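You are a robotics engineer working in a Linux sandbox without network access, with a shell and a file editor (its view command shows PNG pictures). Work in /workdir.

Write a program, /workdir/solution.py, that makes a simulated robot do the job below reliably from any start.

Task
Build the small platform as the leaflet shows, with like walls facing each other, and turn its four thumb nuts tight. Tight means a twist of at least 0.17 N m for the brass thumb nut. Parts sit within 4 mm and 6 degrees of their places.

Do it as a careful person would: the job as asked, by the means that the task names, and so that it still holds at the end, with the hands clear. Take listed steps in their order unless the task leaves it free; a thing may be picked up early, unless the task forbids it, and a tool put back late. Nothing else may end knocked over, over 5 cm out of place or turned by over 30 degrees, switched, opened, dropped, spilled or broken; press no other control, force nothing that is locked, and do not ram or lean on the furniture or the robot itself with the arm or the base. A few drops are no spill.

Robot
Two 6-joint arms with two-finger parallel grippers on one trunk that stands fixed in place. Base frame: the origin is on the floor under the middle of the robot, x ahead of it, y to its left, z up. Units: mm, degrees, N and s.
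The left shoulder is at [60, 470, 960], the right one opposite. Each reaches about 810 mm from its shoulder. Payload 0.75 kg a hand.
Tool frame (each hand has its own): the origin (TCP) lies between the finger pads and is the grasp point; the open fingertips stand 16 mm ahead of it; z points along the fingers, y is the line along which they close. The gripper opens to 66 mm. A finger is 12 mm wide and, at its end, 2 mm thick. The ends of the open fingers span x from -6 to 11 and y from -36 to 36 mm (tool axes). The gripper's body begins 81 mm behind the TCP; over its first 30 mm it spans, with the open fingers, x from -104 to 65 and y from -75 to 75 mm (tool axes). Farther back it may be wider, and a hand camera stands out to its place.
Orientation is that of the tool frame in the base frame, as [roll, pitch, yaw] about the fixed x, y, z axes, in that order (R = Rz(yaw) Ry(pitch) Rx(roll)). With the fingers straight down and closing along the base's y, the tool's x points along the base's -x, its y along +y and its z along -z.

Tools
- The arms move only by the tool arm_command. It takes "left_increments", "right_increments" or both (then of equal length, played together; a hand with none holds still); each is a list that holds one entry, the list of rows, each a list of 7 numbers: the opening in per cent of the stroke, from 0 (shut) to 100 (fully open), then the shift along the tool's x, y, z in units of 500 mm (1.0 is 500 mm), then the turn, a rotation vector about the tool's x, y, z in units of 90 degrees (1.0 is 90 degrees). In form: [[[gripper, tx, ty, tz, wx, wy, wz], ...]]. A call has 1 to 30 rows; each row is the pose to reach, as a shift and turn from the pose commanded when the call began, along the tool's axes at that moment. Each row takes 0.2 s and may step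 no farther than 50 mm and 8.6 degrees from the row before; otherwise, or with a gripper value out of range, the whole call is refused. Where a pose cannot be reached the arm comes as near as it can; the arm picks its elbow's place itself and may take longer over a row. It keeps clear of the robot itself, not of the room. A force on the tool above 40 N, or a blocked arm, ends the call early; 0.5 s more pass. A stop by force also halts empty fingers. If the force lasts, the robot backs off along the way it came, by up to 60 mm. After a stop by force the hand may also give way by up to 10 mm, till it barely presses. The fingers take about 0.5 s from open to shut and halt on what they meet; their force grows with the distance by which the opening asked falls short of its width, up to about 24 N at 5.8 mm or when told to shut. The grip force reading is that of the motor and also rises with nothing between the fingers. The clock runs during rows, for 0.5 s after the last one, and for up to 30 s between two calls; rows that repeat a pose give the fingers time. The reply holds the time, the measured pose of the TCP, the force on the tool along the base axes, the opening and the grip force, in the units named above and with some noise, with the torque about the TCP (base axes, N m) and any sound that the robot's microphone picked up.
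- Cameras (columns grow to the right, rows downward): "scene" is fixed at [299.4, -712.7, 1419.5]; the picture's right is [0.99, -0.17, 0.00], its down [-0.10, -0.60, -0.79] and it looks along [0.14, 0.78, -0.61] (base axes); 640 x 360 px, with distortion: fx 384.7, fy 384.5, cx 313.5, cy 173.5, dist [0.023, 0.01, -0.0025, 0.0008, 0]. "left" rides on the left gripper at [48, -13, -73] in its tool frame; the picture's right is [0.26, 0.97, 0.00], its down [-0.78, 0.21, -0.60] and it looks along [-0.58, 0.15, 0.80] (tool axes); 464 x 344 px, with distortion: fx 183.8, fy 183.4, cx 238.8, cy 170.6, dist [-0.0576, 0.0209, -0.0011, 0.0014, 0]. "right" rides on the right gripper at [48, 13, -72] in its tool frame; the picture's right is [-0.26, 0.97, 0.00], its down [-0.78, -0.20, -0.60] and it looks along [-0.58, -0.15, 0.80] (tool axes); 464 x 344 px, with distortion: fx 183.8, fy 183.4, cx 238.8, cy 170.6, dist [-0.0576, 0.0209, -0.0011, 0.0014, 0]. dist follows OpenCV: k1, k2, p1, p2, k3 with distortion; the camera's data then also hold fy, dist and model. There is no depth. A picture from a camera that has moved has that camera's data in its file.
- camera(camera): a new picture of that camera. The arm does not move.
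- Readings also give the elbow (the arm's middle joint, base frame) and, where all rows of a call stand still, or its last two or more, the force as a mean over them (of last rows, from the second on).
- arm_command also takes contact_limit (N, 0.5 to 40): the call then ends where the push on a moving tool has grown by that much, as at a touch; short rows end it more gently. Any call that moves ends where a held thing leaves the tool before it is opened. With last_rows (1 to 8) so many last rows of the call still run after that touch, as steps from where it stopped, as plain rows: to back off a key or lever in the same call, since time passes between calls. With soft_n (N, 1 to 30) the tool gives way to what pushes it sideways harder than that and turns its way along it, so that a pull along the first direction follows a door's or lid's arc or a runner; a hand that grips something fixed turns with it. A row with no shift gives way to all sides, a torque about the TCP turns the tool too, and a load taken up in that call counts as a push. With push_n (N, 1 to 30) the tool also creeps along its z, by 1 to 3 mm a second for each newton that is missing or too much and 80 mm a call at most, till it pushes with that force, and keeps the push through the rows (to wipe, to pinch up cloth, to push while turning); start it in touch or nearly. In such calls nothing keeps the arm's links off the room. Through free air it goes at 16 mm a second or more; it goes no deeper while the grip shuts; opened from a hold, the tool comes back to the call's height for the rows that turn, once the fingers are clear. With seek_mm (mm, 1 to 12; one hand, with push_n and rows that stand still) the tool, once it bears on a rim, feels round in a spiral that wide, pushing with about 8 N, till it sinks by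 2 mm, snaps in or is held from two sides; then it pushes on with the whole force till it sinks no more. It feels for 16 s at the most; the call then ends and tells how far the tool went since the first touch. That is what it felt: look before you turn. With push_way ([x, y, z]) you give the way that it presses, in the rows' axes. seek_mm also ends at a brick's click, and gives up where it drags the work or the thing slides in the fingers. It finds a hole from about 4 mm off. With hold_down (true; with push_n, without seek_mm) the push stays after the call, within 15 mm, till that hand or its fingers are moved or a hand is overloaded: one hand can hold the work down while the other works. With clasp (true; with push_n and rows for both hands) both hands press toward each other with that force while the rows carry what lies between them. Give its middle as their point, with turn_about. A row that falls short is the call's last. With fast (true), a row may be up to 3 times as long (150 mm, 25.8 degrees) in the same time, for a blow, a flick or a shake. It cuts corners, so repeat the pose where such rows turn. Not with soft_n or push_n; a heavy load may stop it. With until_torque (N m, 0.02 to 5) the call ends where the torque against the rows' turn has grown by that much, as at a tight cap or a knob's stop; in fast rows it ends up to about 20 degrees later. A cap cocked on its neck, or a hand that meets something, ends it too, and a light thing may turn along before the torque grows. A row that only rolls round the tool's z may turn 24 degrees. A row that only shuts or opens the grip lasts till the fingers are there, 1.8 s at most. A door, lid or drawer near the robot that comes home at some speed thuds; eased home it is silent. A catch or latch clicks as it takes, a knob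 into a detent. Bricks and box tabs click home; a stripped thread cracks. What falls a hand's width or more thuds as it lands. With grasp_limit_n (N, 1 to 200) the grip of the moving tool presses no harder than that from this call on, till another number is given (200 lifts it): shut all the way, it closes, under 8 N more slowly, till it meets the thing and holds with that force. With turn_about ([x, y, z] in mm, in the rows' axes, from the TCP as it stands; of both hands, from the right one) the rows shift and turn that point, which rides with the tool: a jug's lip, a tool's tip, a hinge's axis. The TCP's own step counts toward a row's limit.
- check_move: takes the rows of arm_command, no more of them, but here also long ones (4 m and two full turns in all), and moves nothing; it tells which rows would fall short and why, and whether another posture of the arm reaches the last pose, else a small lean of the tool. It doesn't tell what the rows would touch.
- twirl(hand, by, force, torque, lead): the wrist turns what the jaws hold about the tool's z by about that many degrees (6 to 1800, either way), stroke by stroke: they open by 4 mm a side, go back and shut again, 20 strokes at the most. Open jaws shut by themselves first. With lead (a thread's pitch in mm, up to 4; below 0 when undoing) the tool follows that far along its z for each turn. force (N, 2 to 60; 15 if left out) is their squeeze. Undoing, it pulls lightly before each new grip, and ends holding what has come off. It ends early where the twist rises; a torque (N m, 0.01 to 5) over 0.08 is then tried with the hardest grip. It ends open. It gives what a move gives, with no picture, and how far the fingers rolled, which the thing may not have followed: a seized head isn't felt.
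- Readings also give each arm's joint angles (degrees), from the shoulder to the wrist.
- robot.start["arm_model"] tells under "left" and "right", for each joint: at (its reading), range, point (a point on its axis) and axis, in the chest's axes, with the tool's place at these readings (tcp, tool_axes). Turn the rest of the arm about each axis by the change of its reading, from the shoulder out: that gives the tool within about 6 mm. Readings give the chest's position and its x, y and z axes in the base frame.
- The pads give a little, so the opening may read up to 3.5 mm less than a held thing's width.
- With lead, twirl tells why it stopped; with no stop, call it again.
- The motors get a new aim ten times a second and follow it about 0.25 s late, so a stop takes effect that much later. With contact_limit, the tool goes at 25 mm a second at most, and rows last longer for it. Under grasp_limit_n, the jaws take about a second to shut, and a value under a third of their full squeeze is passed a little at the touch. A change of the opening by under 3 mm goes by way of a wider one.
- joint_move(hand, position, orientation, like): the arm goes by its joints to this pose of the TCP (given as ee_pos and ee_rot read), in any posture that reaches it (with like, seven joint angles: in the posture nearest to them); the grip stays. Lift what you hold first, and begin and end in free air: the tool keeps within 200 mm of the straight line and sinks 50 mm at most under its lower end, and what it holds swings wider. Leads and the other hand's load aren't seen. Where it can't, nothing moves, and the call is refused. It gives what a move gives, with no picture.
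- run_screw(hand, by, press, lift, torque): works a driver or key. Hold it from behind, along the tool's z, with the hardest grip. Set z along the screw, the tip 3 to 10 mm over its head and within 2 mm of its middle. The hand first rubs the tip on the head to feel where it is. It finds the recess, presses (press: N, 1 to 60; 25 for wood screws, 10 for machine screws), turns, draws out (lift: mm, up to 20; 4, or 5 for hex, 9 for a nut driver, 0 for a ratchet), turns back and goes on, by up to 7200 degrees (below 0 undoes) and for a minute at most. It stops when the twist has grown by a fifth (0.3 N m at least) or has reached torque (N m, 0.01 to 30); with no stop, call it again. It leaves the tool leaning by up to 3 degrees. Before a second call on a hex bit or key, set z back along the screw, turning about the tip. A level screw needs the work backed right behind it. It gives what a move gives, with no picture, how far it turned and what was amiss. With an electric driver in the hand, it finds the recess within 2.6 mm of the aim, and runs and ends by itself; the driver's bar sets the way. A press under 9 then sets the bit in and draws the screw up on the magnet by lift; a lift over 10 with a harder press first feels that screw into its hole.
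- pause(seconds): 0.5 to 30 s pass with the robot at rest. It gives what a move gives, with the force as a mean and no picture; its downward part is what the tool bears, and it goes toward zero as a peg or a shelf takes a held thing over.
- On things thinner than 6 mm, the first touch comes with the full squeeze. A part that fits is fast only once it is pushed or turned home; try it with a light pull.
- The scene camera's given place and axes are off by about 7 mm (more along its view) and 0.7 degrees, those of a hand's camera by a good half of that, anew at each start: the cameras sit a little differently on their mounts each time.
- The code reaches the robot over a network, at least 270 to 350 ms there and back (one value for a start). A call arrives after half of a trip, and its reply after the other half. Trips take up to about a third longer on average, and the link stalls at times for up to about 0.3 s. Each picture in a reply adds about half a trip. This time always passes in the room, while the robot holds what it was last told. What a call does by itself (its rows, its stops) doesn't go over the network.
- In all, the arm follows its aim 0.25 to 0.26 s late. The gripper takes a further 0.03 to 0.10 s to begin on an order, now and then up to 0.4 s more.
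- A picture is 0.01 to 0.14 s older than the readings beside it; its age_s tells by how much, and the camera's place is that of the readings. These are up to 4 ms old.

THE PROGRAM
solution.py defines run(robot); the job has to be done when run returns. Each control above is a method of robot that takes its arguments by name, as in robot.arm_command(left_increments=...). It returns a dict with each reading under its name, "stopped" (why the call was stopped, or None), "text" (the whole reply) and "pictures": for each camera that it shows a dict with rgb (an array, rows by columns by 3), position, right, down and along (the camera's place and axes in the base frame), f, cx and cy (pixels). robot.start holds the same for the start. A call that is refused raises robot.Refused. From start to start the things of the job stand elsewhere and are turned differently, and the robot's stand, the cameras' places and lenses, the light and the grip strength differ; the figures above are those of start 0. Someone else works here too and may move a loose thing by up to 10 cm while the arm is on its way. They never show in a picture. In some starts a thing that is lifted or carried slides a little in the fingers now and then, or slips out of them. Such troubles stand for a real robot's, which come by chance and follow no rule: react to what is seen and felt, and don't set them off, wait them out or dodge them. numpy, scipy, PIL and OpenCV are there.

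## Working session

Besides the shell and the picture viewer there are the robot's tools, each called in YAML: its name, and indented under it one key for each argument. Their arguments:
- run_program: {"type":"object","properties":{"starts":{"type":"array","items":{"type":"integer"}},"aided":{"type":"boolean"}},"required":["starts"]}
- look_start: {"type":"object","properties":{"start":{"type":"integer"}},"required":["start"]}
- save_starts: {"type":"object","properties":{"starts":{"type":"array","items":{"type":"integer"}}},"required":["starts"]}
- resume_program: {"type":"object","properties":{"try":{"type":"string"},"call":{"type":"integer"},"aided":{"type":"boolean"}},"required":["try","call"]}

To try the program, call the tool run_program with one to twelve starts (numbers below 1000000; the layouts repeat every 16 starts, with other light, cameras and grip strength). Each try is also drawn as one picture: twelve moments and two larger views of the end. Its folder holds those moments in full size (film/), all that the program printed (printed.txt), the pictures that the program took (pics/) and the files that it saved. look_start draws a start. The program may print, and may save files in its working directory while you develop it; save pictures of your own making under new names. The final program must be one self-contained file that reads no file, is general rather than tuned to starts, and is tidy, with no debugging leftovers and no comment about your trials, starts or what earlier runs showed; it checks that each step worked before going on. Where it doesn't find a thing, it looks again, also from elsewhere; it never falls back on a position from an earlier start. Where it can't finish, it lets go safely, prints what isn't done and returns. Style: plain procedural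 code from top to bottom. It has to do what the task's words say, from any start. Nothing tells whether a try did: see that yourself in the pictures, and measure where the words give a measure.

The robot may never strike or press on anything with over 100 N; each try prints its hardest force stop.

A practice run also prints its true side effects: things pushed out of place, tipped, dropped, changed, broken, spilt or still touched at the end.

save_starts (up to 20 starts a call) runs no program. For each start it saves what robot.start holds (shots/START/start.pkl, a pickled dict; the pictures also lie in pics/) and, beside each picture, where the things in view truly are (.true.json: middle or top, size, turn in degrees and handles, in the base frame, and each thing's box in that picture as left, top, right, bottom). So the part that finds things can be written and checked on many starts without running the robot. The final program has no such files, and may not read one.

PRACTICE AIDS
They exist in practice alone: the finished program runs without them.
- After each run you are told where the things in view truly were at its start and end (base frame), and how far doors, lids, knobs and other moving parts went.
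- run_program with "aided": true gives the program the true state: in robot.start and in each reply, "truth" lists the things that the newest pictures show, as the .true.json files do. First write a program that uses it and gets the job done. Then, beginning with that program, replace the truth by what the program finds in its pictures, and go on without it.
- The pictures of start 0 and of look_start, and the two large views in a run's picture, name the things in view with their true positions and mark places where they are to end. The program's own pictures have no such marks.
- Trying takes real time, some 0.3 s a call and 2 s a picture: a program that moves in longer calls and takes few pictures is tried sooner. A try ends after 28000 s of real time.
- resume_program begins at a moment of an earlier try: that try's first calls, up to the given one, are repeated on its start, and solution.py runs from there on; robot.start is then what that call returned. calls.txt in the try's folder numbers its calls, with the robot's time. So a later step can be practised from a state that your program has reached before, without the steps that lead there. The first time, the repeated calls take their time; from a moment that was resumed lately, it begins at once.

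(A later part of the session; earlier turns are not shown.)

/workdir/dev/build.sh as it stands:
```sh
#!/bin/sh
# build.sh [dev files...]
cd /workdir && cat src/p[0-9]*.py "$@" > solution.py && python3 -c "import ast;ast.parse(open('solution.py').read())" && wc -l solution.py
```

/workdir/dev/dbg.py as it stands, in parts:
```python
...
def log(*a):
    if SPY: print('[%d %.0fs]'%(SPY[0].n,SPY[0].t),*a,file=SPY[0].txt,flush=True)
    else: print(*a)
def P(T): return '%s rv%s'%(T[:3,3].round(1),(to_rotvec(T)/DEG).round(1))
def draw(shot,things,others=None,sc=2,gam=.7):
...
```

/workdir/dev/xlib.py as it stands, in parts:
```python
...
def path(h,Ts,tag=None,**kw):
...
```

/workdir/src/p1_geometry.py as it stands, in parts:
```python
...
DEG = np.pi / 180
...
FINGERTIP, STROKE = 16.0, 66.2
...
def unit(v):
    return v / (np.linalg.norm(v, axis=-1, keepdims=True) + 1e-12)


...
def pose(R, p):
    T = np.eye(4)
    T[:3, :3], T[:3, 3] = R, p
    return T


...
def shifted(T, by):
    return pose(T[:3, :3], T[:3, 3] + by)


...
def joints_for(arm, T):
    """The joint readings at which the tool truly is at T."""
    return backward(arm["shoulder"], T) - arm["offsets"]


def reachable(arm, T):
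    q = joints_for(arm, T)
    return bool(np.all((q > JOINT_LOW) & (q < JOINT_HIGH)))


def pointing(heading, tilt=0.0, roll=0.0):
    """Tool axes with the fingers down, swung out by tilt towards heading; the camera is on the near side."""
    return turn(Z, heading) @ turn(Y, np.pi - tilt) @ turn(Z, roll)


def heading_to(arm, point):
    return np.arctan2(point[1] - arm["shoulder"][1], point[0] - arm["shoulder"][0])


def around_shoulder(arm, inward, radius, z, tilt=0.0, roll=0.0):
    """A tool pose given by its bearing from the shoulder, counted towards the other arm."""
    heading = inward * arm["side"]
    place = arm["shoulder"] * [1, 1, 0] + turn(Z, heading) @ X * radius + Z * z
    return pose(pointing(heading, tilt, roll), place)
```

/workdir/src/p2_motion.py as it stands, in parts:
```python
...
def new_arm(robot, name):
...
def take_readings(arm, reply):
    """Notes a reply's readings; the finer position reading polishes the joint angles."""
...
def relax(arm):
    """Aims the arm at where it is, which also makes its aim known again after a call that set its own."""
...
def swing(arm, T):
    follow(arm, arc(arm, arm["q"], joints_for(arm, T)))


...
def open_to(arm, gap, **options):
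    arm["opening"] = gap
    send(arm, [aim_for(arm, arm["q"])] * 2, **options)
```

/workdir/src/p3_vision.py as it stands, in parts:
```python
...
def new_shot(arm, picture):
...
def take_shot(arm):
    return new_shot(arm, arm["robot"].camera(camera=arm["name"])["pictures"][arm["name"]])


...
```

View /workdir/v/a.png

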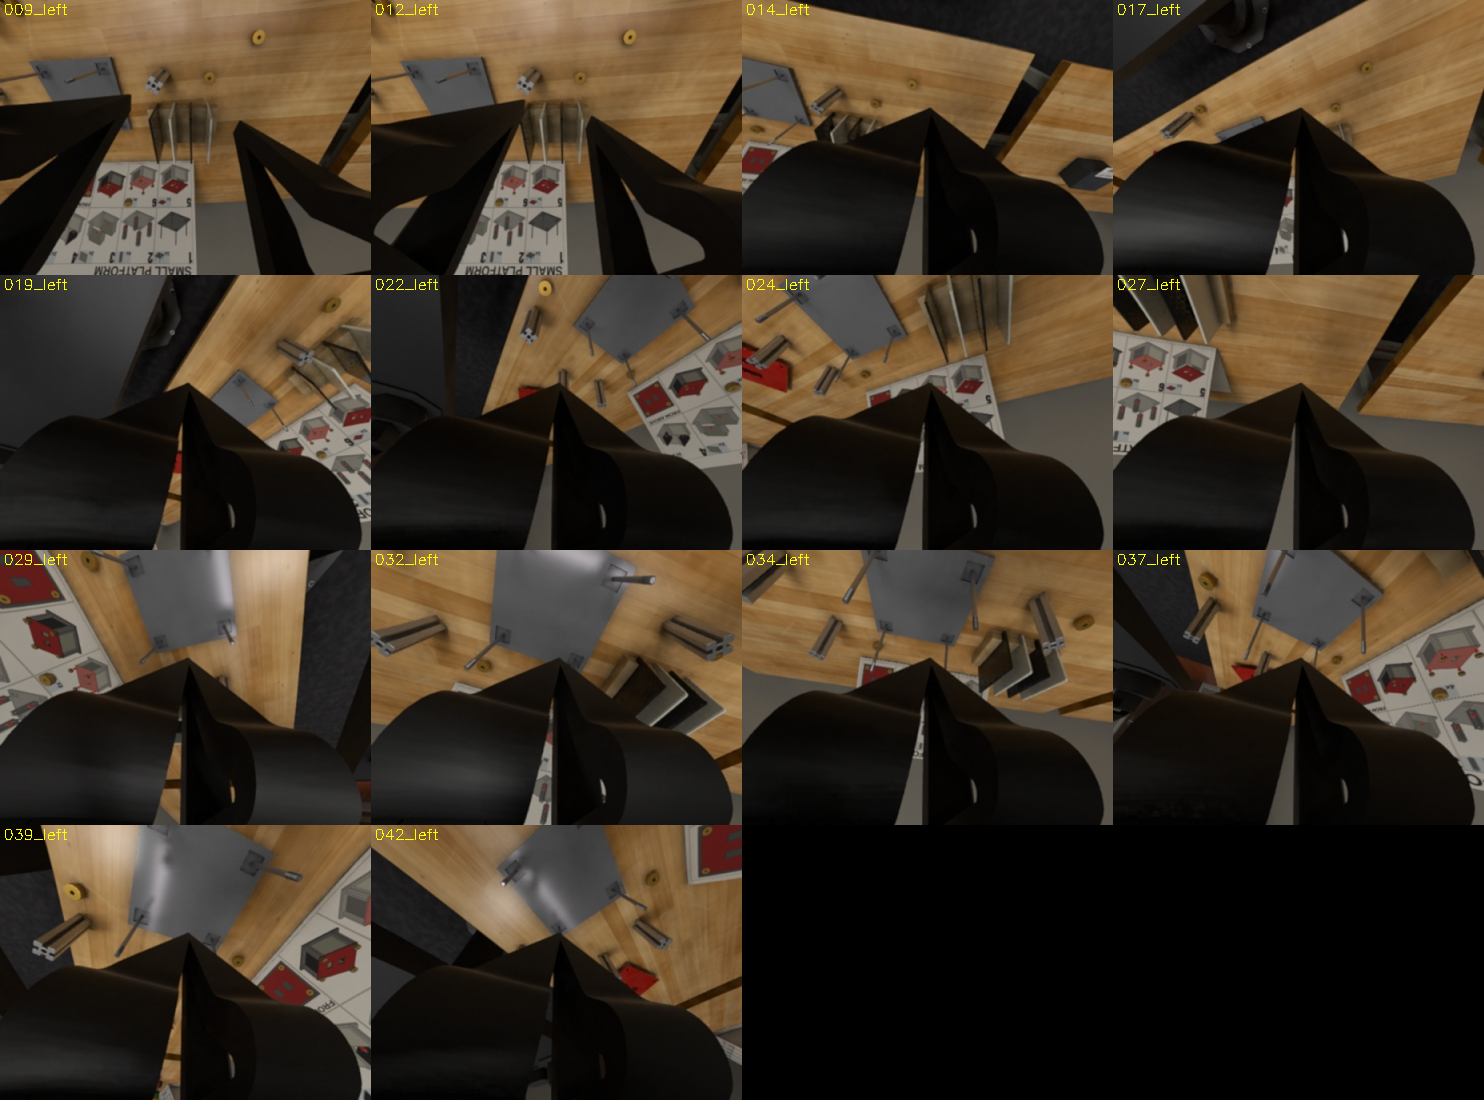

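```bash
cd /workdir && cat > dev/x4.py <<'EOF'
def view_of(arm,point,z,tilt,roll,aside=0.):
    sight=arm['mount'][:3,:3]@unit(np.array([0,-0.33,1]))
    for more in np.arange(0,60,5)*DEG:
        R=pointing(heading_to(arm,point)+aside,tilt+more,roll)
        eye=R@arm['mount'][:3,3]; way=R@sight
        T=pose(R,point-eye+way*(z+eye[2]-point[2])/way[2])
        if reachable(arm,shifted(T,Z*30)): return T
def main(robot):
    arms=[new_arm(robot,n) for n in('left','right')]
    for a in arms:
        relax(a); swing(a,around_shoulder(a,0,230,1050))
    robot.camera(camera='scene')
    for a in arms:
        robot.tag='survey'
        for az,r,t in[(-10,240,0),(25,260,0),(58,340,0),(58,490,18),(25,480,18),(-8,460,18)]:
            swing(a,around_shoulder(a,az*DEG,r,1060,t*DEG,-15*DEG*a['side'])); take_shot(a)
        robot.tag='finger'; open_to(a,25); take_shot(a); a['opening']=STROKE
        b=np.array([t for tr in robot.truths for t in tr if t['name']=='platform base'][0]['centre'])-[0,0,40]; robot.tag='view'
        for z,t,ro,aside in[(1000,5,-110,0),(940,0,-45,0),(960,25,0,40),(960,25,0,-40),(940,0,45,0),(1000,5,110,0)]:
            T=view_of(a,b,z,t*DEG,ro*DEG,aside*DEG)
            if T is None: log('no view',a['name'],z,t,ro,aside); continue
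            log(P(T),joints_for(a,T)/DEG); swing(a,T); take_shot(a)
        swing(a,around_shoulder(a,0,230,1050))
EOF
dev/build.sh dev/dbg.py dev/x4.py; rm -rf runs/008_*
```

```text
596 solution.py
```

run_program:
  starts: [0,1,2,3,4,5,6,7]
  aided: true

```text
start 0: the program ran to its end; ended at 103 s after 59 calls; force stops 0; side effects: none; picture: runs/010_start0/film.png
truly, at the start (base frame, mm): platform base middle [629.0, 114.0, 805.0], turned 162.0 degrees; slotted post middle [703.0, -185.0, 790.0], turned 110.0 degrees; slotted post middle [462.0, -140.0, 790.0], turned 53.0 degrees; slotted post middle [384.0, -180.0, 790.0], turned 93.0 degrees; slotted post middle [464.0, -2.0, 790.0], turned -15.0 degrees; white wall panel middle [534.0, 441.0, 795.0], turned 1.0 degrees; black wall panel middle [535.0, 401.0, 795.0], turned 1.0 degrees; black wall panel middle [536.0, 321.0, 795.0], turned 1.0 degrees; white wall panel middle [535.0, 361.0, 795.0], turned 1.0 degrees; top plate middle [570.0, -277.0, 759.0], turned -88.0 degrees; brass thumb nut middle [445.0, 96.0, 748.0], turned 90.0 degrees; brass thumb nut middle [451.0, 163.0, 748.0], turned -175.0 degrees; brass thumb nut middle [540.0, -81.0, 748.0], turned 131.0 degrees; brass thumb nut middle [558.0, -145.0, 748.0], turned 67.0 degrees; panel rack middle [535.0, 381.0, 755.0], turned -89.0 degrees
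truly, at the end (base frame, mm): platform base middle [629.0, 114.0, 805.0], turned 162.0 degrees; slotted post middle [703.0, -185.0, 790.0], turned 110.0 degrees; slotted post middle [462.0, -140.0, 790.0], turned 53.0 degrees; slotted post middle [384.0, -180.0, 790.0], turned 93.0 degrees; slotted post middle [464.0, -2.0, 790.0], turned -15.0 degrees; white wall panel middle [534.0, 441.0, 795.0], turned 1.0 degrees; black wall panel middle [535.0, 401.0, 795.0], turned 1.0 degrees; black wall panel middle [536.0, 321.0, 795.0], turned 1.0 degrees; white wall panel middle [535.0, 361.0, 795.0], turned 1.0 degrees; top plate middle [570.0, -277.0, 759.0], turned -88.0 degrees; brass thumb nut middle [445.0, 96.0, 748.0], turned 90.0 degrees; brass thumb nut middle [451.0, 163.0, 748.0], turned -175.0 degrees; brass thumb nut middle [540.0, -81.0, 748.0], turned 131.0 degrees; brass thumb nut middle [558.0, -145.0, 748.0], turned 67.0 degrees; panel rack middle [535.0, 381.0, 755.0], turned -89.0 degrees

start 1: the program ran to its end; ended at 103 s after 59 calls; force stops 0; side effects: none; picture: runs/010_start1/film.png
truly, at the start (base frame, mm): platform base middle [498.0, -3.0, 805.0], turned 142.0 degrees; slotted post middle [288.0, -148.0, 790.0], turned -106.0 degrees; slotted post middle [389.0, -251.0, 790.0], turned 4.0 degrees; slotted post middle [439.0, -168.0, 790.0], turned -29.0 degrees; slotted post middle [459.0, -223.0, 790.0], turned -137.0 degrees; white wall panel middle [500.0, 317.0, 795.0], turned -9.0 degrees; black wall panel middle [494.0, 277.0, 795.0], turned -9.0 degrees; black wall panel middle [481.0, 198.0, 795.0], turned -9.0 degrees; white wall panel middle [488.0, 238.0, 795.0], turned -9.0 degrees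; top plate middle [467.0, -384.0, 759.0], turned -76.0 degrees; brass thumb nut middle [295.0, 294.0, 748.0], turned -32.0 degrees; brass thumb nut middle [302.0, 88.0, 748.0], turned 166.0 degrees; brass thumb nut middle [293.0, -310.0, 748.0], turned -9.0 degrees; brass thumb nut middle [556.0, -199.0, 748.0], turned -97.0 degrees; plate rest middle [467.0, -384.0, 748.0], turned -76.0 degrees; panel rack middle [491.0, 258.0, 755.0], turned -99.0 degrees
truly, at the end (base frame, mm): platform base middle [498.0, -3.0, 805.0], turned 142.0 degrees; slotted post middle [288.0, -148.0, 790.0], turned -106.0 degrees; slotted post middle [389.0, -251.0, 790.0], turned 4.0 degrees; slotted post middle [439.0, -168.0, 790.0], turned -29.0 degrees; slotted post middle [459.0, -223.0, 790.0], turned -137.0 degrees; white wall panel middle [500.0, 317.0, 795.0], turned -9.0 degrees; black wall panel middle [494.0, 277.0, 795.0], turned -9.0 degrees; black wall panel middle [481.0, 198.0, 795.0], turned -9.0 degrees; white wall panel middle [488.0, 238.0, 795.0], turned -9.0 degrees; top plate middle [467.0, -384.0, 759.0], turned -76.0 degrees; brass thumb nut middle [302.0, 88.0, 748.0], turned 166.0 degrees; brass thumb nut middle [293.0, -310.0, 748.0], turned -9.0 degrees; brass thumb nut middle [556.0, -199.0, 748.0], turned -97.0 degrees; plate rest middle [467.0, -384.0, 748.0], turned -76.0 degrees; panel rack middle [491.0, 258.0, 755.0], turned -99.0 degrees

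start 2: the program ran to its end; ended at 97 s after 59 calls; force stops 0; side effects: none; picture: runs/010_start2/film.png
truly, at the start (base frame, mm): platform base middle [525.0, 30.0, 805.0], turned 177.0 degrees; slotted post middle [622.0, 176.0, 790.0], turned -140.0 degrees; slotted post middle [360.0, -82.0, 790.0], turned -99.0 degrees; slotted post middle [343.0, 18.0, 790.0], turned 69.0 degrees; slotted post middle [340.0, -168.0, 790.0], turned -85.0 degrees; white wall panel middle [515.0, 323.0, 795.0], turned -20.0 degrees; black wall panel middle [501.0, 285.0, 795.0], turned -20.0 degrees; black wall panel middle [473.0, 210.0, 795.0], turned -20.0 degrees; white wall panel middle [487.0, 248.0, 795.0], turned -20.0 degrees; top plate middle [557.0, -303.0, 759.0], turned -122.0 degrees; brass thumb nut middle [430.0, 434.0, 748.0], turned -143.0 degrees; brass thumb nut middle [345.0, 382.0, 748.0], turned 100.0 degrees; brass thumb nut middle [354.0, -353.0, 748.0], turned -8.0 degrees; brass thumb nut middle [667.0, -158.0, 748.0], turned -138.0 degrees; panel rack middle [494.0, 267.0, 755.0], turned -110.0 degrees
truly, at the end (base frame, mm): platform base middle [525.0, 30.0, 805.0], turned 177.0 degrees; slotted post middle [622.0, 176.0, 790.0], turned -140.0 degrees; slotted post middle [360.0, -82.0, 790.0], turned -99.0 degrees; slotted post middle [343.0, 18.0, 790.0], turned 69.0 degrees; slotted post middle [340.0, -168.0, 790.0], turned -85.0 degrees; white wall panel middle [515.0, 323.0, 795.0], turned -20.0 degrees; black wall panel middle [501.0, 285.0, 795.0], turned -20.0 degrees; black wall panel middle [473.0, 210.0, 795.0], turned -20.0 degrees; white wall panel middle [487.0, 248.0, 795.0], turned -20.0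 degrees; top plate middle [557.0, -303.0, 759.0], turned -122.0 degrees; brass thumb nut middle [430.0, 434.0, 748.0], turned -143.0 degrees; brass thumb nut middle [345.0, 382.0, 748.0], turned 100.0 degrees; brass thumb nut middle [354.0, -353.0, 748.0], turned -8.0 degrees; brass thumb nut middle [667.0, -158.0, 748.0], turned -138.0 degrees; panel rack middle [494.0, 267.0, 755.0], turned -110.0 degrees

start 3: the program ran to its end; ended at 101 s after 59 calls; force stops 0; side effects: none; picture: runs/010_start3/film.png
truly, at the start (base frame, mm): platform base middle [468.0, 16.0, 805.0], turned -94.0 degrees; slotted post middle [531.0, -173.0, 790.0], turned 3.0 degrees; slotted post middle [487.0, -118.0, 790.0], turned 44.0 degrees; slotted post middle [350.0, -306.0, 790.0], turned -78.0 degrees; slotted post middle [283.0, -86.0, 790.0], turned -30.0 degrees; white wall panel middle [408.0, 288.0, 795.0], turned -1.0 degrees; black wall panel middle [407.0, 248.0, 795.0], turned -1.0 degrees; black wall panel middle [406.0, 168.0, 795.0], turned -1.0 degrees; white wall panel middle [407.0, 208.0, 795.0], turned -1.0 degrees; top plate middle [570.0, -403.0, 759.0], turned -102.0 degrees; brass thumb nut middle [318.0, 55.0, 748.0], turned 40.0 degrees; brass thumb nut middle [526.0, 153.0, 748.0], turned -131.0 degrees; brass thumb nut middle [640.0, -161.0, 748.0], turned 88.0 degrees; brass thumb nut middle [591.0, -193.0, 748.0], turned 31.0 degrees; panel rack middle [407.0, 228.0, 755.0], turned -91.0 degrees; plate rest middle [570.0, -403.0, 748.0], turned -102.0 degrees
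truly, at the end (base frame, mm): platform base middle [468.0, 16.0, 805.0], turned -94.0 degrees; slotted post middle [531.0, -173.0, 790.0], turned 3.0 degrees; slotted post middle [487.0, -118.0, 790.0], turned 44.0 degrees; slotted post middle [350.0, -306.0, 790.0], turned -78.0 degrees; slotted post middle [283.0, -86.0, 790.0], turned -30.0 degrees; white wall panel middle [408.0, 288.0, 795.0], turned -1.0 degrees; black wall panel middle [407.0, 248.0, 795.0], turned -1.0 degrees; black wall panel middle [406.0, 168.0, 795.0], turned -1.0 degrees; white wall panel middle [407.0, 208.0, 795.0], turned -1.0 degrees; top plate middle [570.0, -403.0, 759.0], turned -102.0 degrees; brass thumb nut middle [318.0, 55.0, 748.0], turned 40.0 degrees; brass thumb nut middle [526.0, 153.0, 748.0], turned -131.0 degrees; brass thumb nut middle [640.0, -161.0, 748.0], turned 88.0 degrees; brass thumb nut middle [591.0, -193.0, 748.0], turned 31.0 degrees; panel rack middle [407.0, 228.0, 755.0], turned -91.0 degrees; plate rest middle [570.0, -403.0, 748.0], turned -102.0 degrees

start 4: the program ran to its end; ended at 102 s after 59 calls; force stops 0; side effects: none; picture: runs/010_start4/film.png
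truly, at the start (base frame, mm): platform base middle [553.0, 23.0, 805.0], turned 24.0 degrees; slotted post middle [461.0, -166.0, 790.0], turned 40.0 degrees; slotted post middle [636.0, -173.0, 790.0], turned 15.0 degrees; slotted post middle [392.0, -8.0, 790.0], turned -132.0 degrees; slotted post middle [767.0, -235.0, 790.0], turned -83.0 degrees; white wall panel middle [555.0, 324.0, 795.0], turned -14.0 degrees; black wall panel middle [545.0, 285.0, 795.0], turned -14.0 degrees; black wall panel middle [526.0, 207.0, 795.0], turned -14.0 degrees; white wall panel middle [536.0, 246.0, 795.0], turned -14.0 degrees; top plate middle [405.0, -382.0, 759.0], turned -62.0 degrees; brass thumb nut middle [419.0, 223.0, 748.0], turned -162.0 degrees; brass thumb nut middle [354.0, 226.0, 748.0], turned 55.0 degrees; brass thumb nut middle [331.0, 125.0, 748.0], turned -174.0 degrees; brass thumb nut middle [367.0, 68.0, 748.0], turned 73.0 degrees; plate rest middle [405.0, -382.0, 748.0], turned -62.0 degrees; panel rack middle [540.0, 266.0, 755.0], turned -104.0 degrees
truly, at the end (base frame, mm): platform base middle [553.0, 23.0, 805.0], turned 24.0 degrees; slotted post middle [461.0, -166.0, 790.0], turned 40.0 degrees; slotted post middle [636.0, -173.0, 790.0], turned 15.0 degrees; slotted post middle [392.0, -8.0, 790.0], turned -132.0 degrees; slotted post middle [767.0, -235.0, 790.0], turned -83.0 degrees; white wall panel middle [555.0, 324.0, 795.0], turned -14.0 degrees; black wall panel middle [545.0, 285.0, 795.0], turned -14.0 degrees; black wall panel middle [526.0, 207.0, 795.0], turned -14.0 degrees; white wall panel middle [536.0, 246.0, 795.0], turned -14.0 degrees; top plate middle [405.0, -382.0, 759.0], turned -62.0 degrees; brass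 thumb nut middle [419.0, 223.0, 748.0], turned -162.0 degrees; brass thumb nut middle [354.0, 226.0, 748.0], turned 55.0 degrees; brass thumb nut middle [331.0, 125.0, 748.0], turned -174.0 degrees; brass thumb nut middle [367.0, 68.0, 748.0], turned 73.0 degrees; panel rack middle [540.0, 266.0, 755.0], turned -104.0 degrees

start 5: the program ran to its end; ended at 98 s after 59 calls; force stops 0; side effects: none; picture: runs/010_start5/film.png
truly, at the start (base frame, mm): platform base middle [554.0, 116.0, 805.0], turned 102.0 degrees; slotted post middle [380.0, -201.0, 790.0], turned -172.0 degrees; slotted post middle [395.0, -142.0, 790.0], turned -93.0 degrees; slotted post middle [315.0, -161.0, 790.0], turned -97.0 degrees; slotted post middle [299.0, 102.0, 790.0], turned 28.0 degrees; white wall panel middle [490.0, 402.0, 795.0], turned -13.0 degrees; black wall panel middle [481.0, 363.0, 795.0], turned -13.0 degrees; black wall panel middle [463.0, 285.0, 795.0], turned -13.0 degrees; white wall panel middle [472.0, 324.0, 795.0], turned -13.0 degrees; top plate middle [395.0, -335.0, 759.0], turned -107.0 degrees; brass thumb nut middle [370.0, 221.0, 748.0], turned -25.0 degrees; brass thumb nut middle [359.0, 380.0, 748.0], turned -175.0 degrees; brass thumb nut middle [502.0, -35.0, 748.0], turned -69.0 degrees; brass thumb nut middle [417.0, -91.0, 748.0], turned -3.0 degrees; plate rest middle [395.0, -335.0, 748.0], turned -107.0 degrees; panel rack middle [477.0, 344.0, 755.0], turned -103.0 degrees
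truly, at the end (base frame, mm): platform base middle [554.0, 116.0, 805.0], turned 102.0 degrees; slotted post middle [380.0, -201.0, 790.0], turned -172.0 degrees; slotted post middle [395.0, -142.0, 790.0], turned -93.0 degrees; slotted post middle [315.0, -161.0, 790.0], turned -97.0 degrees; slotted post middle [299.0, 102.0, 790.0], turned 28.0 degrees; white wall panel middle [490.0, 402.0, 795.0], turned -13.0 degrees; black wall panel middle [481.0, 363.0, 795.0], turned -13.0 degrees; black wall panel middle [463.0, 285.0, 795.0], turned -13.0 degrees; white wall panel middle [472.0, 324.0, 795.0], turned -13.0 degrees; top plate middle [395.0, -335.0, 759.0], turned -107.0 degrees; brass thumb nut middle [370.0, 221.0, 748.0], turned -25.0 degrees; brass thumb nut middle [359.0, 380.0, 748.0], turned -175.0 degrees; brass thumb nut middle [502.0, -35.0, 748.0], turned -69.0 degrees; brass thumb nut middle [417.0, -91.0, 748.0], turned -3.0 degrees; plate rest middle [395.0, -335.0, 748.0], turned -107.0 degrees; panel rack middle [477.0, 344.0, 755.0], turned -103.0 degrees

start 6: the program ran to its end; ended at 97 s after 59 calls; force stops 0; side effects: none; picture: runs/010_start6/film.png
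truly, at the start (base frame, mm): platform base middle [496.0, 74.0, 805.0], turned -93.0 degrees; slotted post middle [583.0, -118.0, 790.0], turned -43.0 degrees; slotted post middle [463.0, -148.0, 790.0], turned -101.0 degrees; slotted post middle [457.0, 272.0, 790.0], turned 50.0 degrees; slotted post middle [318.0, -38.0, 790.0], turned -111.0 degrees; white wall panel middle [587.0, 365.0, 795.0], turned -4.0 degrees; black wall panel middle [584.0, 326.0, 795.0], turned -4.0 degrees; black wall panel middle [579.0, 246.0, 795.0], turned -4.0 degrees; white wall panel middle [582.0, 286.0, 795.0], turned -4.0 degrees; top plate middle [468.0, -317.0, 759.0], turned -66.0 degrees; brass thumb nut middle [471.0, 375.0, 748.0], turned -131.0 degrees; brass thumb nut middle [401.0, 473.0, 748.0], turned -140.0 degrees; brass thumb nut middle [315.0, 18.0, 748.0], turned -22.0 degrees; brass thumb nut middle [638.0, -31.0, 748.0], turned -75.0 degrees; panel rack middle [583.0, 306.0, 755.0], turned -94.0 degrees
truly, at the end (base frame, mm): platform base middle [496.0, 74.0, 805.0], turned -93.0 degrees; slotted post middle [583.0, -118.0, 790.0], turned -43.0 degrees; slotted post middle [463.0, -148.0, 790.0], turned -101.0 degrees; slotted post middle [457.0, 272.0, 790.0], turned 50.0 degrees; slotted post middle [318.0, -38.0, 790.0], turned -111.0 degrees; white wall panel middle [587.0, 365.0, 795.0], turned -4.0 degrees; black wall panel middle [584.0, 326.0, 795.0], turned -4.0 degrees; black wall panel middle [579.0, 246.0, 795.0], turned -4.0 degrees; white wall panel middle [582.0, 286.0, 795.0], turned -4.0 degrees; top plate middle [468.0, -317.0, 759.0], turned -66.0 degrees; brass thumb nut middle [471.0, 375.0, 748.0], turned -131.0 degrees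; brass thumb nut middle [401.0, 473.0, 748.0], turned -140.0 degrees; brass thumb nut middle [315.0, 18.0, 748.0], turned -22.0 degrees; brass thumb nut middle [638.0, -31.0, 748.0], turned -75.0 degrees

start 7: the program ran to its end; ended at 98 s after 59 calls; force stops 0; side effects: none; picture: runs/010_start7/film.png
truly, at the start (base frame, mm): platform base middle [504.0, 149.0, 805.0], turned 8.0 degrees; slotted post middle [347.0, -40.0, 790.0], turned -85.0 degrees; slotted post middle [302.0, 120.0, 790.0], turned -119.0 degrees; slotted post middle [595.0, 15.0, 790.0], turned -21.0 degrees; slotted post middle [354.0, 232.0, 790.0], turned 131.0 degrees; white wall panel middle [525.0, 441.0, 795.0], turned -12.0 degrees; black wall panel middle [516.0, 402.0, 795.0], turned -12.0 degrees; black wall panel middle [499.0, 324.0, 795.0], turned -12.0 degrees; white wall panel middle [508.0, 363.0, 795.0], turned -12.0 degrees; top plate middle [401.0, -218.0, 759.0], turned -80.0 degrees; brass thumb nut middle [409.0, 314.0, 748.0], turned 96.0 degrees; brass thumb nut middle [321.0, 71.0, 748.0], turned -24.0 degrees; brass thumb nut middle [232.0, -92.0, 748.0], turned 99.0 degrees; brass thumb nut middle [280.0, -43.0, 748.0], turned 30.0 degrees; panel rack middle [512.0, 382.0, 755.0], turned -102.0 degrees; leaflet middle [743.0, 128.0, 873.0], turned -87.0 degrees
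truly, at the end (base frame, mm): platform base middle [504.0, 149.0, 805.0], turned 8.0 degrees; slotted post middle [347.0, -40.0, 790.0], turned -85.0 degrees; slotted post middle [302.0, 120.0, 790.0], turned -119.0 degrees; slotted post middle [595.0, 15.0, 790.0], turned -21.0 degrees; slotted post middle [354.0, 232.0, 790.0], turned 131.0 degrees; white wall panel middle [525.0, 441.0, 795.0], turned -12.0 degrees; black wall panel middle [516.0, 402.0, 795.0], turned -12.0 degrees; black wall panel middle [499.0, 324.0, 795.0], turned -12.0 degrees; white wall panel middle [508.0, 363.0, 795.0], turned -12.0 degrees; top plate middle [401.0, -218.0, 759.0], turned -80.0 degrees; brass thumb nut middle [409.0, 314.0, 748.0], turned 96.0 degrees; brass thumb nut middle [321.0, 71.0, 748.0], turned -24.0 degrees; brass thumb nut middle [232.0, -92.0, 748.0], turned 99.0 degrees; brass thumb nut middle [280.0, -43.0, 748.0], turned 30.0 degrees; panel rack middle [512.0, 382.0, 755.0], turned -102.0 degrees; plate rest middle [401.0, -218.0, 748.0], turned -80.0 degrees
```

```bash
cd /workdir
cat > dev/lib.py <<'EOF'
import os; os.environ['OPENBLAS_NUM_THREADS']='1'
import glob,pickle,json,sys,time
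for f in sorted(glob.glob('/workdir/src/p[0-9]*.py'))+['/workdir/dev/dbg.py']: exec(compile(open(f).read(),f,'exec'))
def calls(run):
    out=[]
    with open(f'/workdir/runs/{run}/log.pkl','rb') as f:
        while True:
            try: out.append(pickle.load(f))
            except EOFError: break
    pics=sorted((p for p in glob.glob(f'/workdir/runs/{run}/pics/*.png') if '/000_' not in p),key=lambda p:int(os.path.basename(p).split('_')[0]))
    for c,p in zip([c for c in out if c['name']=='camera'],pics): c['file']=p
    return out
class Fake: pass
def load(run):
    cs=calls(run); rb=Fake(); rb.start=cs[0]['r']
    arms={n:new_arm(rb,n) for n in('left','right')}; shots=[]; truth={}
    for c in cs:
        if 't' in c['r']:
            for a in arms.values(): take_readings(a,c['r'])
        if c['name']=='camera':
            cam=c['kw']['camera']
            for t in c['r'].get('truth',[]): truth[t['name'],tuple(t['centre'])]=t
            if cam!='scene':
                s=new_shot(arms[cam],dict(c['r']['pictures'][cam],rgb=cv2.imread(c['file'])[...,::-1].copy())); s['tag']=c['tag']; s['file']=c['file']; shots.append(s)
    return list(arms.values()),shots,list(truth.values())
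def sheet(name,ims,cols=4):
    H=max(i.shape[0] for i in ims);W=max(i.shape[1] for i in ims); rows=(len(ims)+cols-1)//cols
    o=np.zeros((rows*H,cols*W,3),np.uint8)
    for k,i in enumerate(ims): o[k//cols*H:k//cols*H+i.shape[0],k%cols*W:k%cols*W+i.shape[1]]=i if i.ndim==3 else i[...,None]
    cv2.imwrite('/workdir/v/'+name+'.png',o)
EOF
cat > dev/b1.py <<'EOF'
exec(open('/workdir/dev/lib.py').read())
arms,shots,truth=load('010_start'+sys.argv[1])
sheet('a',[draw(s,[],sc=.7) for s in shots],5)
EOF
python3 dev/b1.py 0
```

```text
(no output)
```

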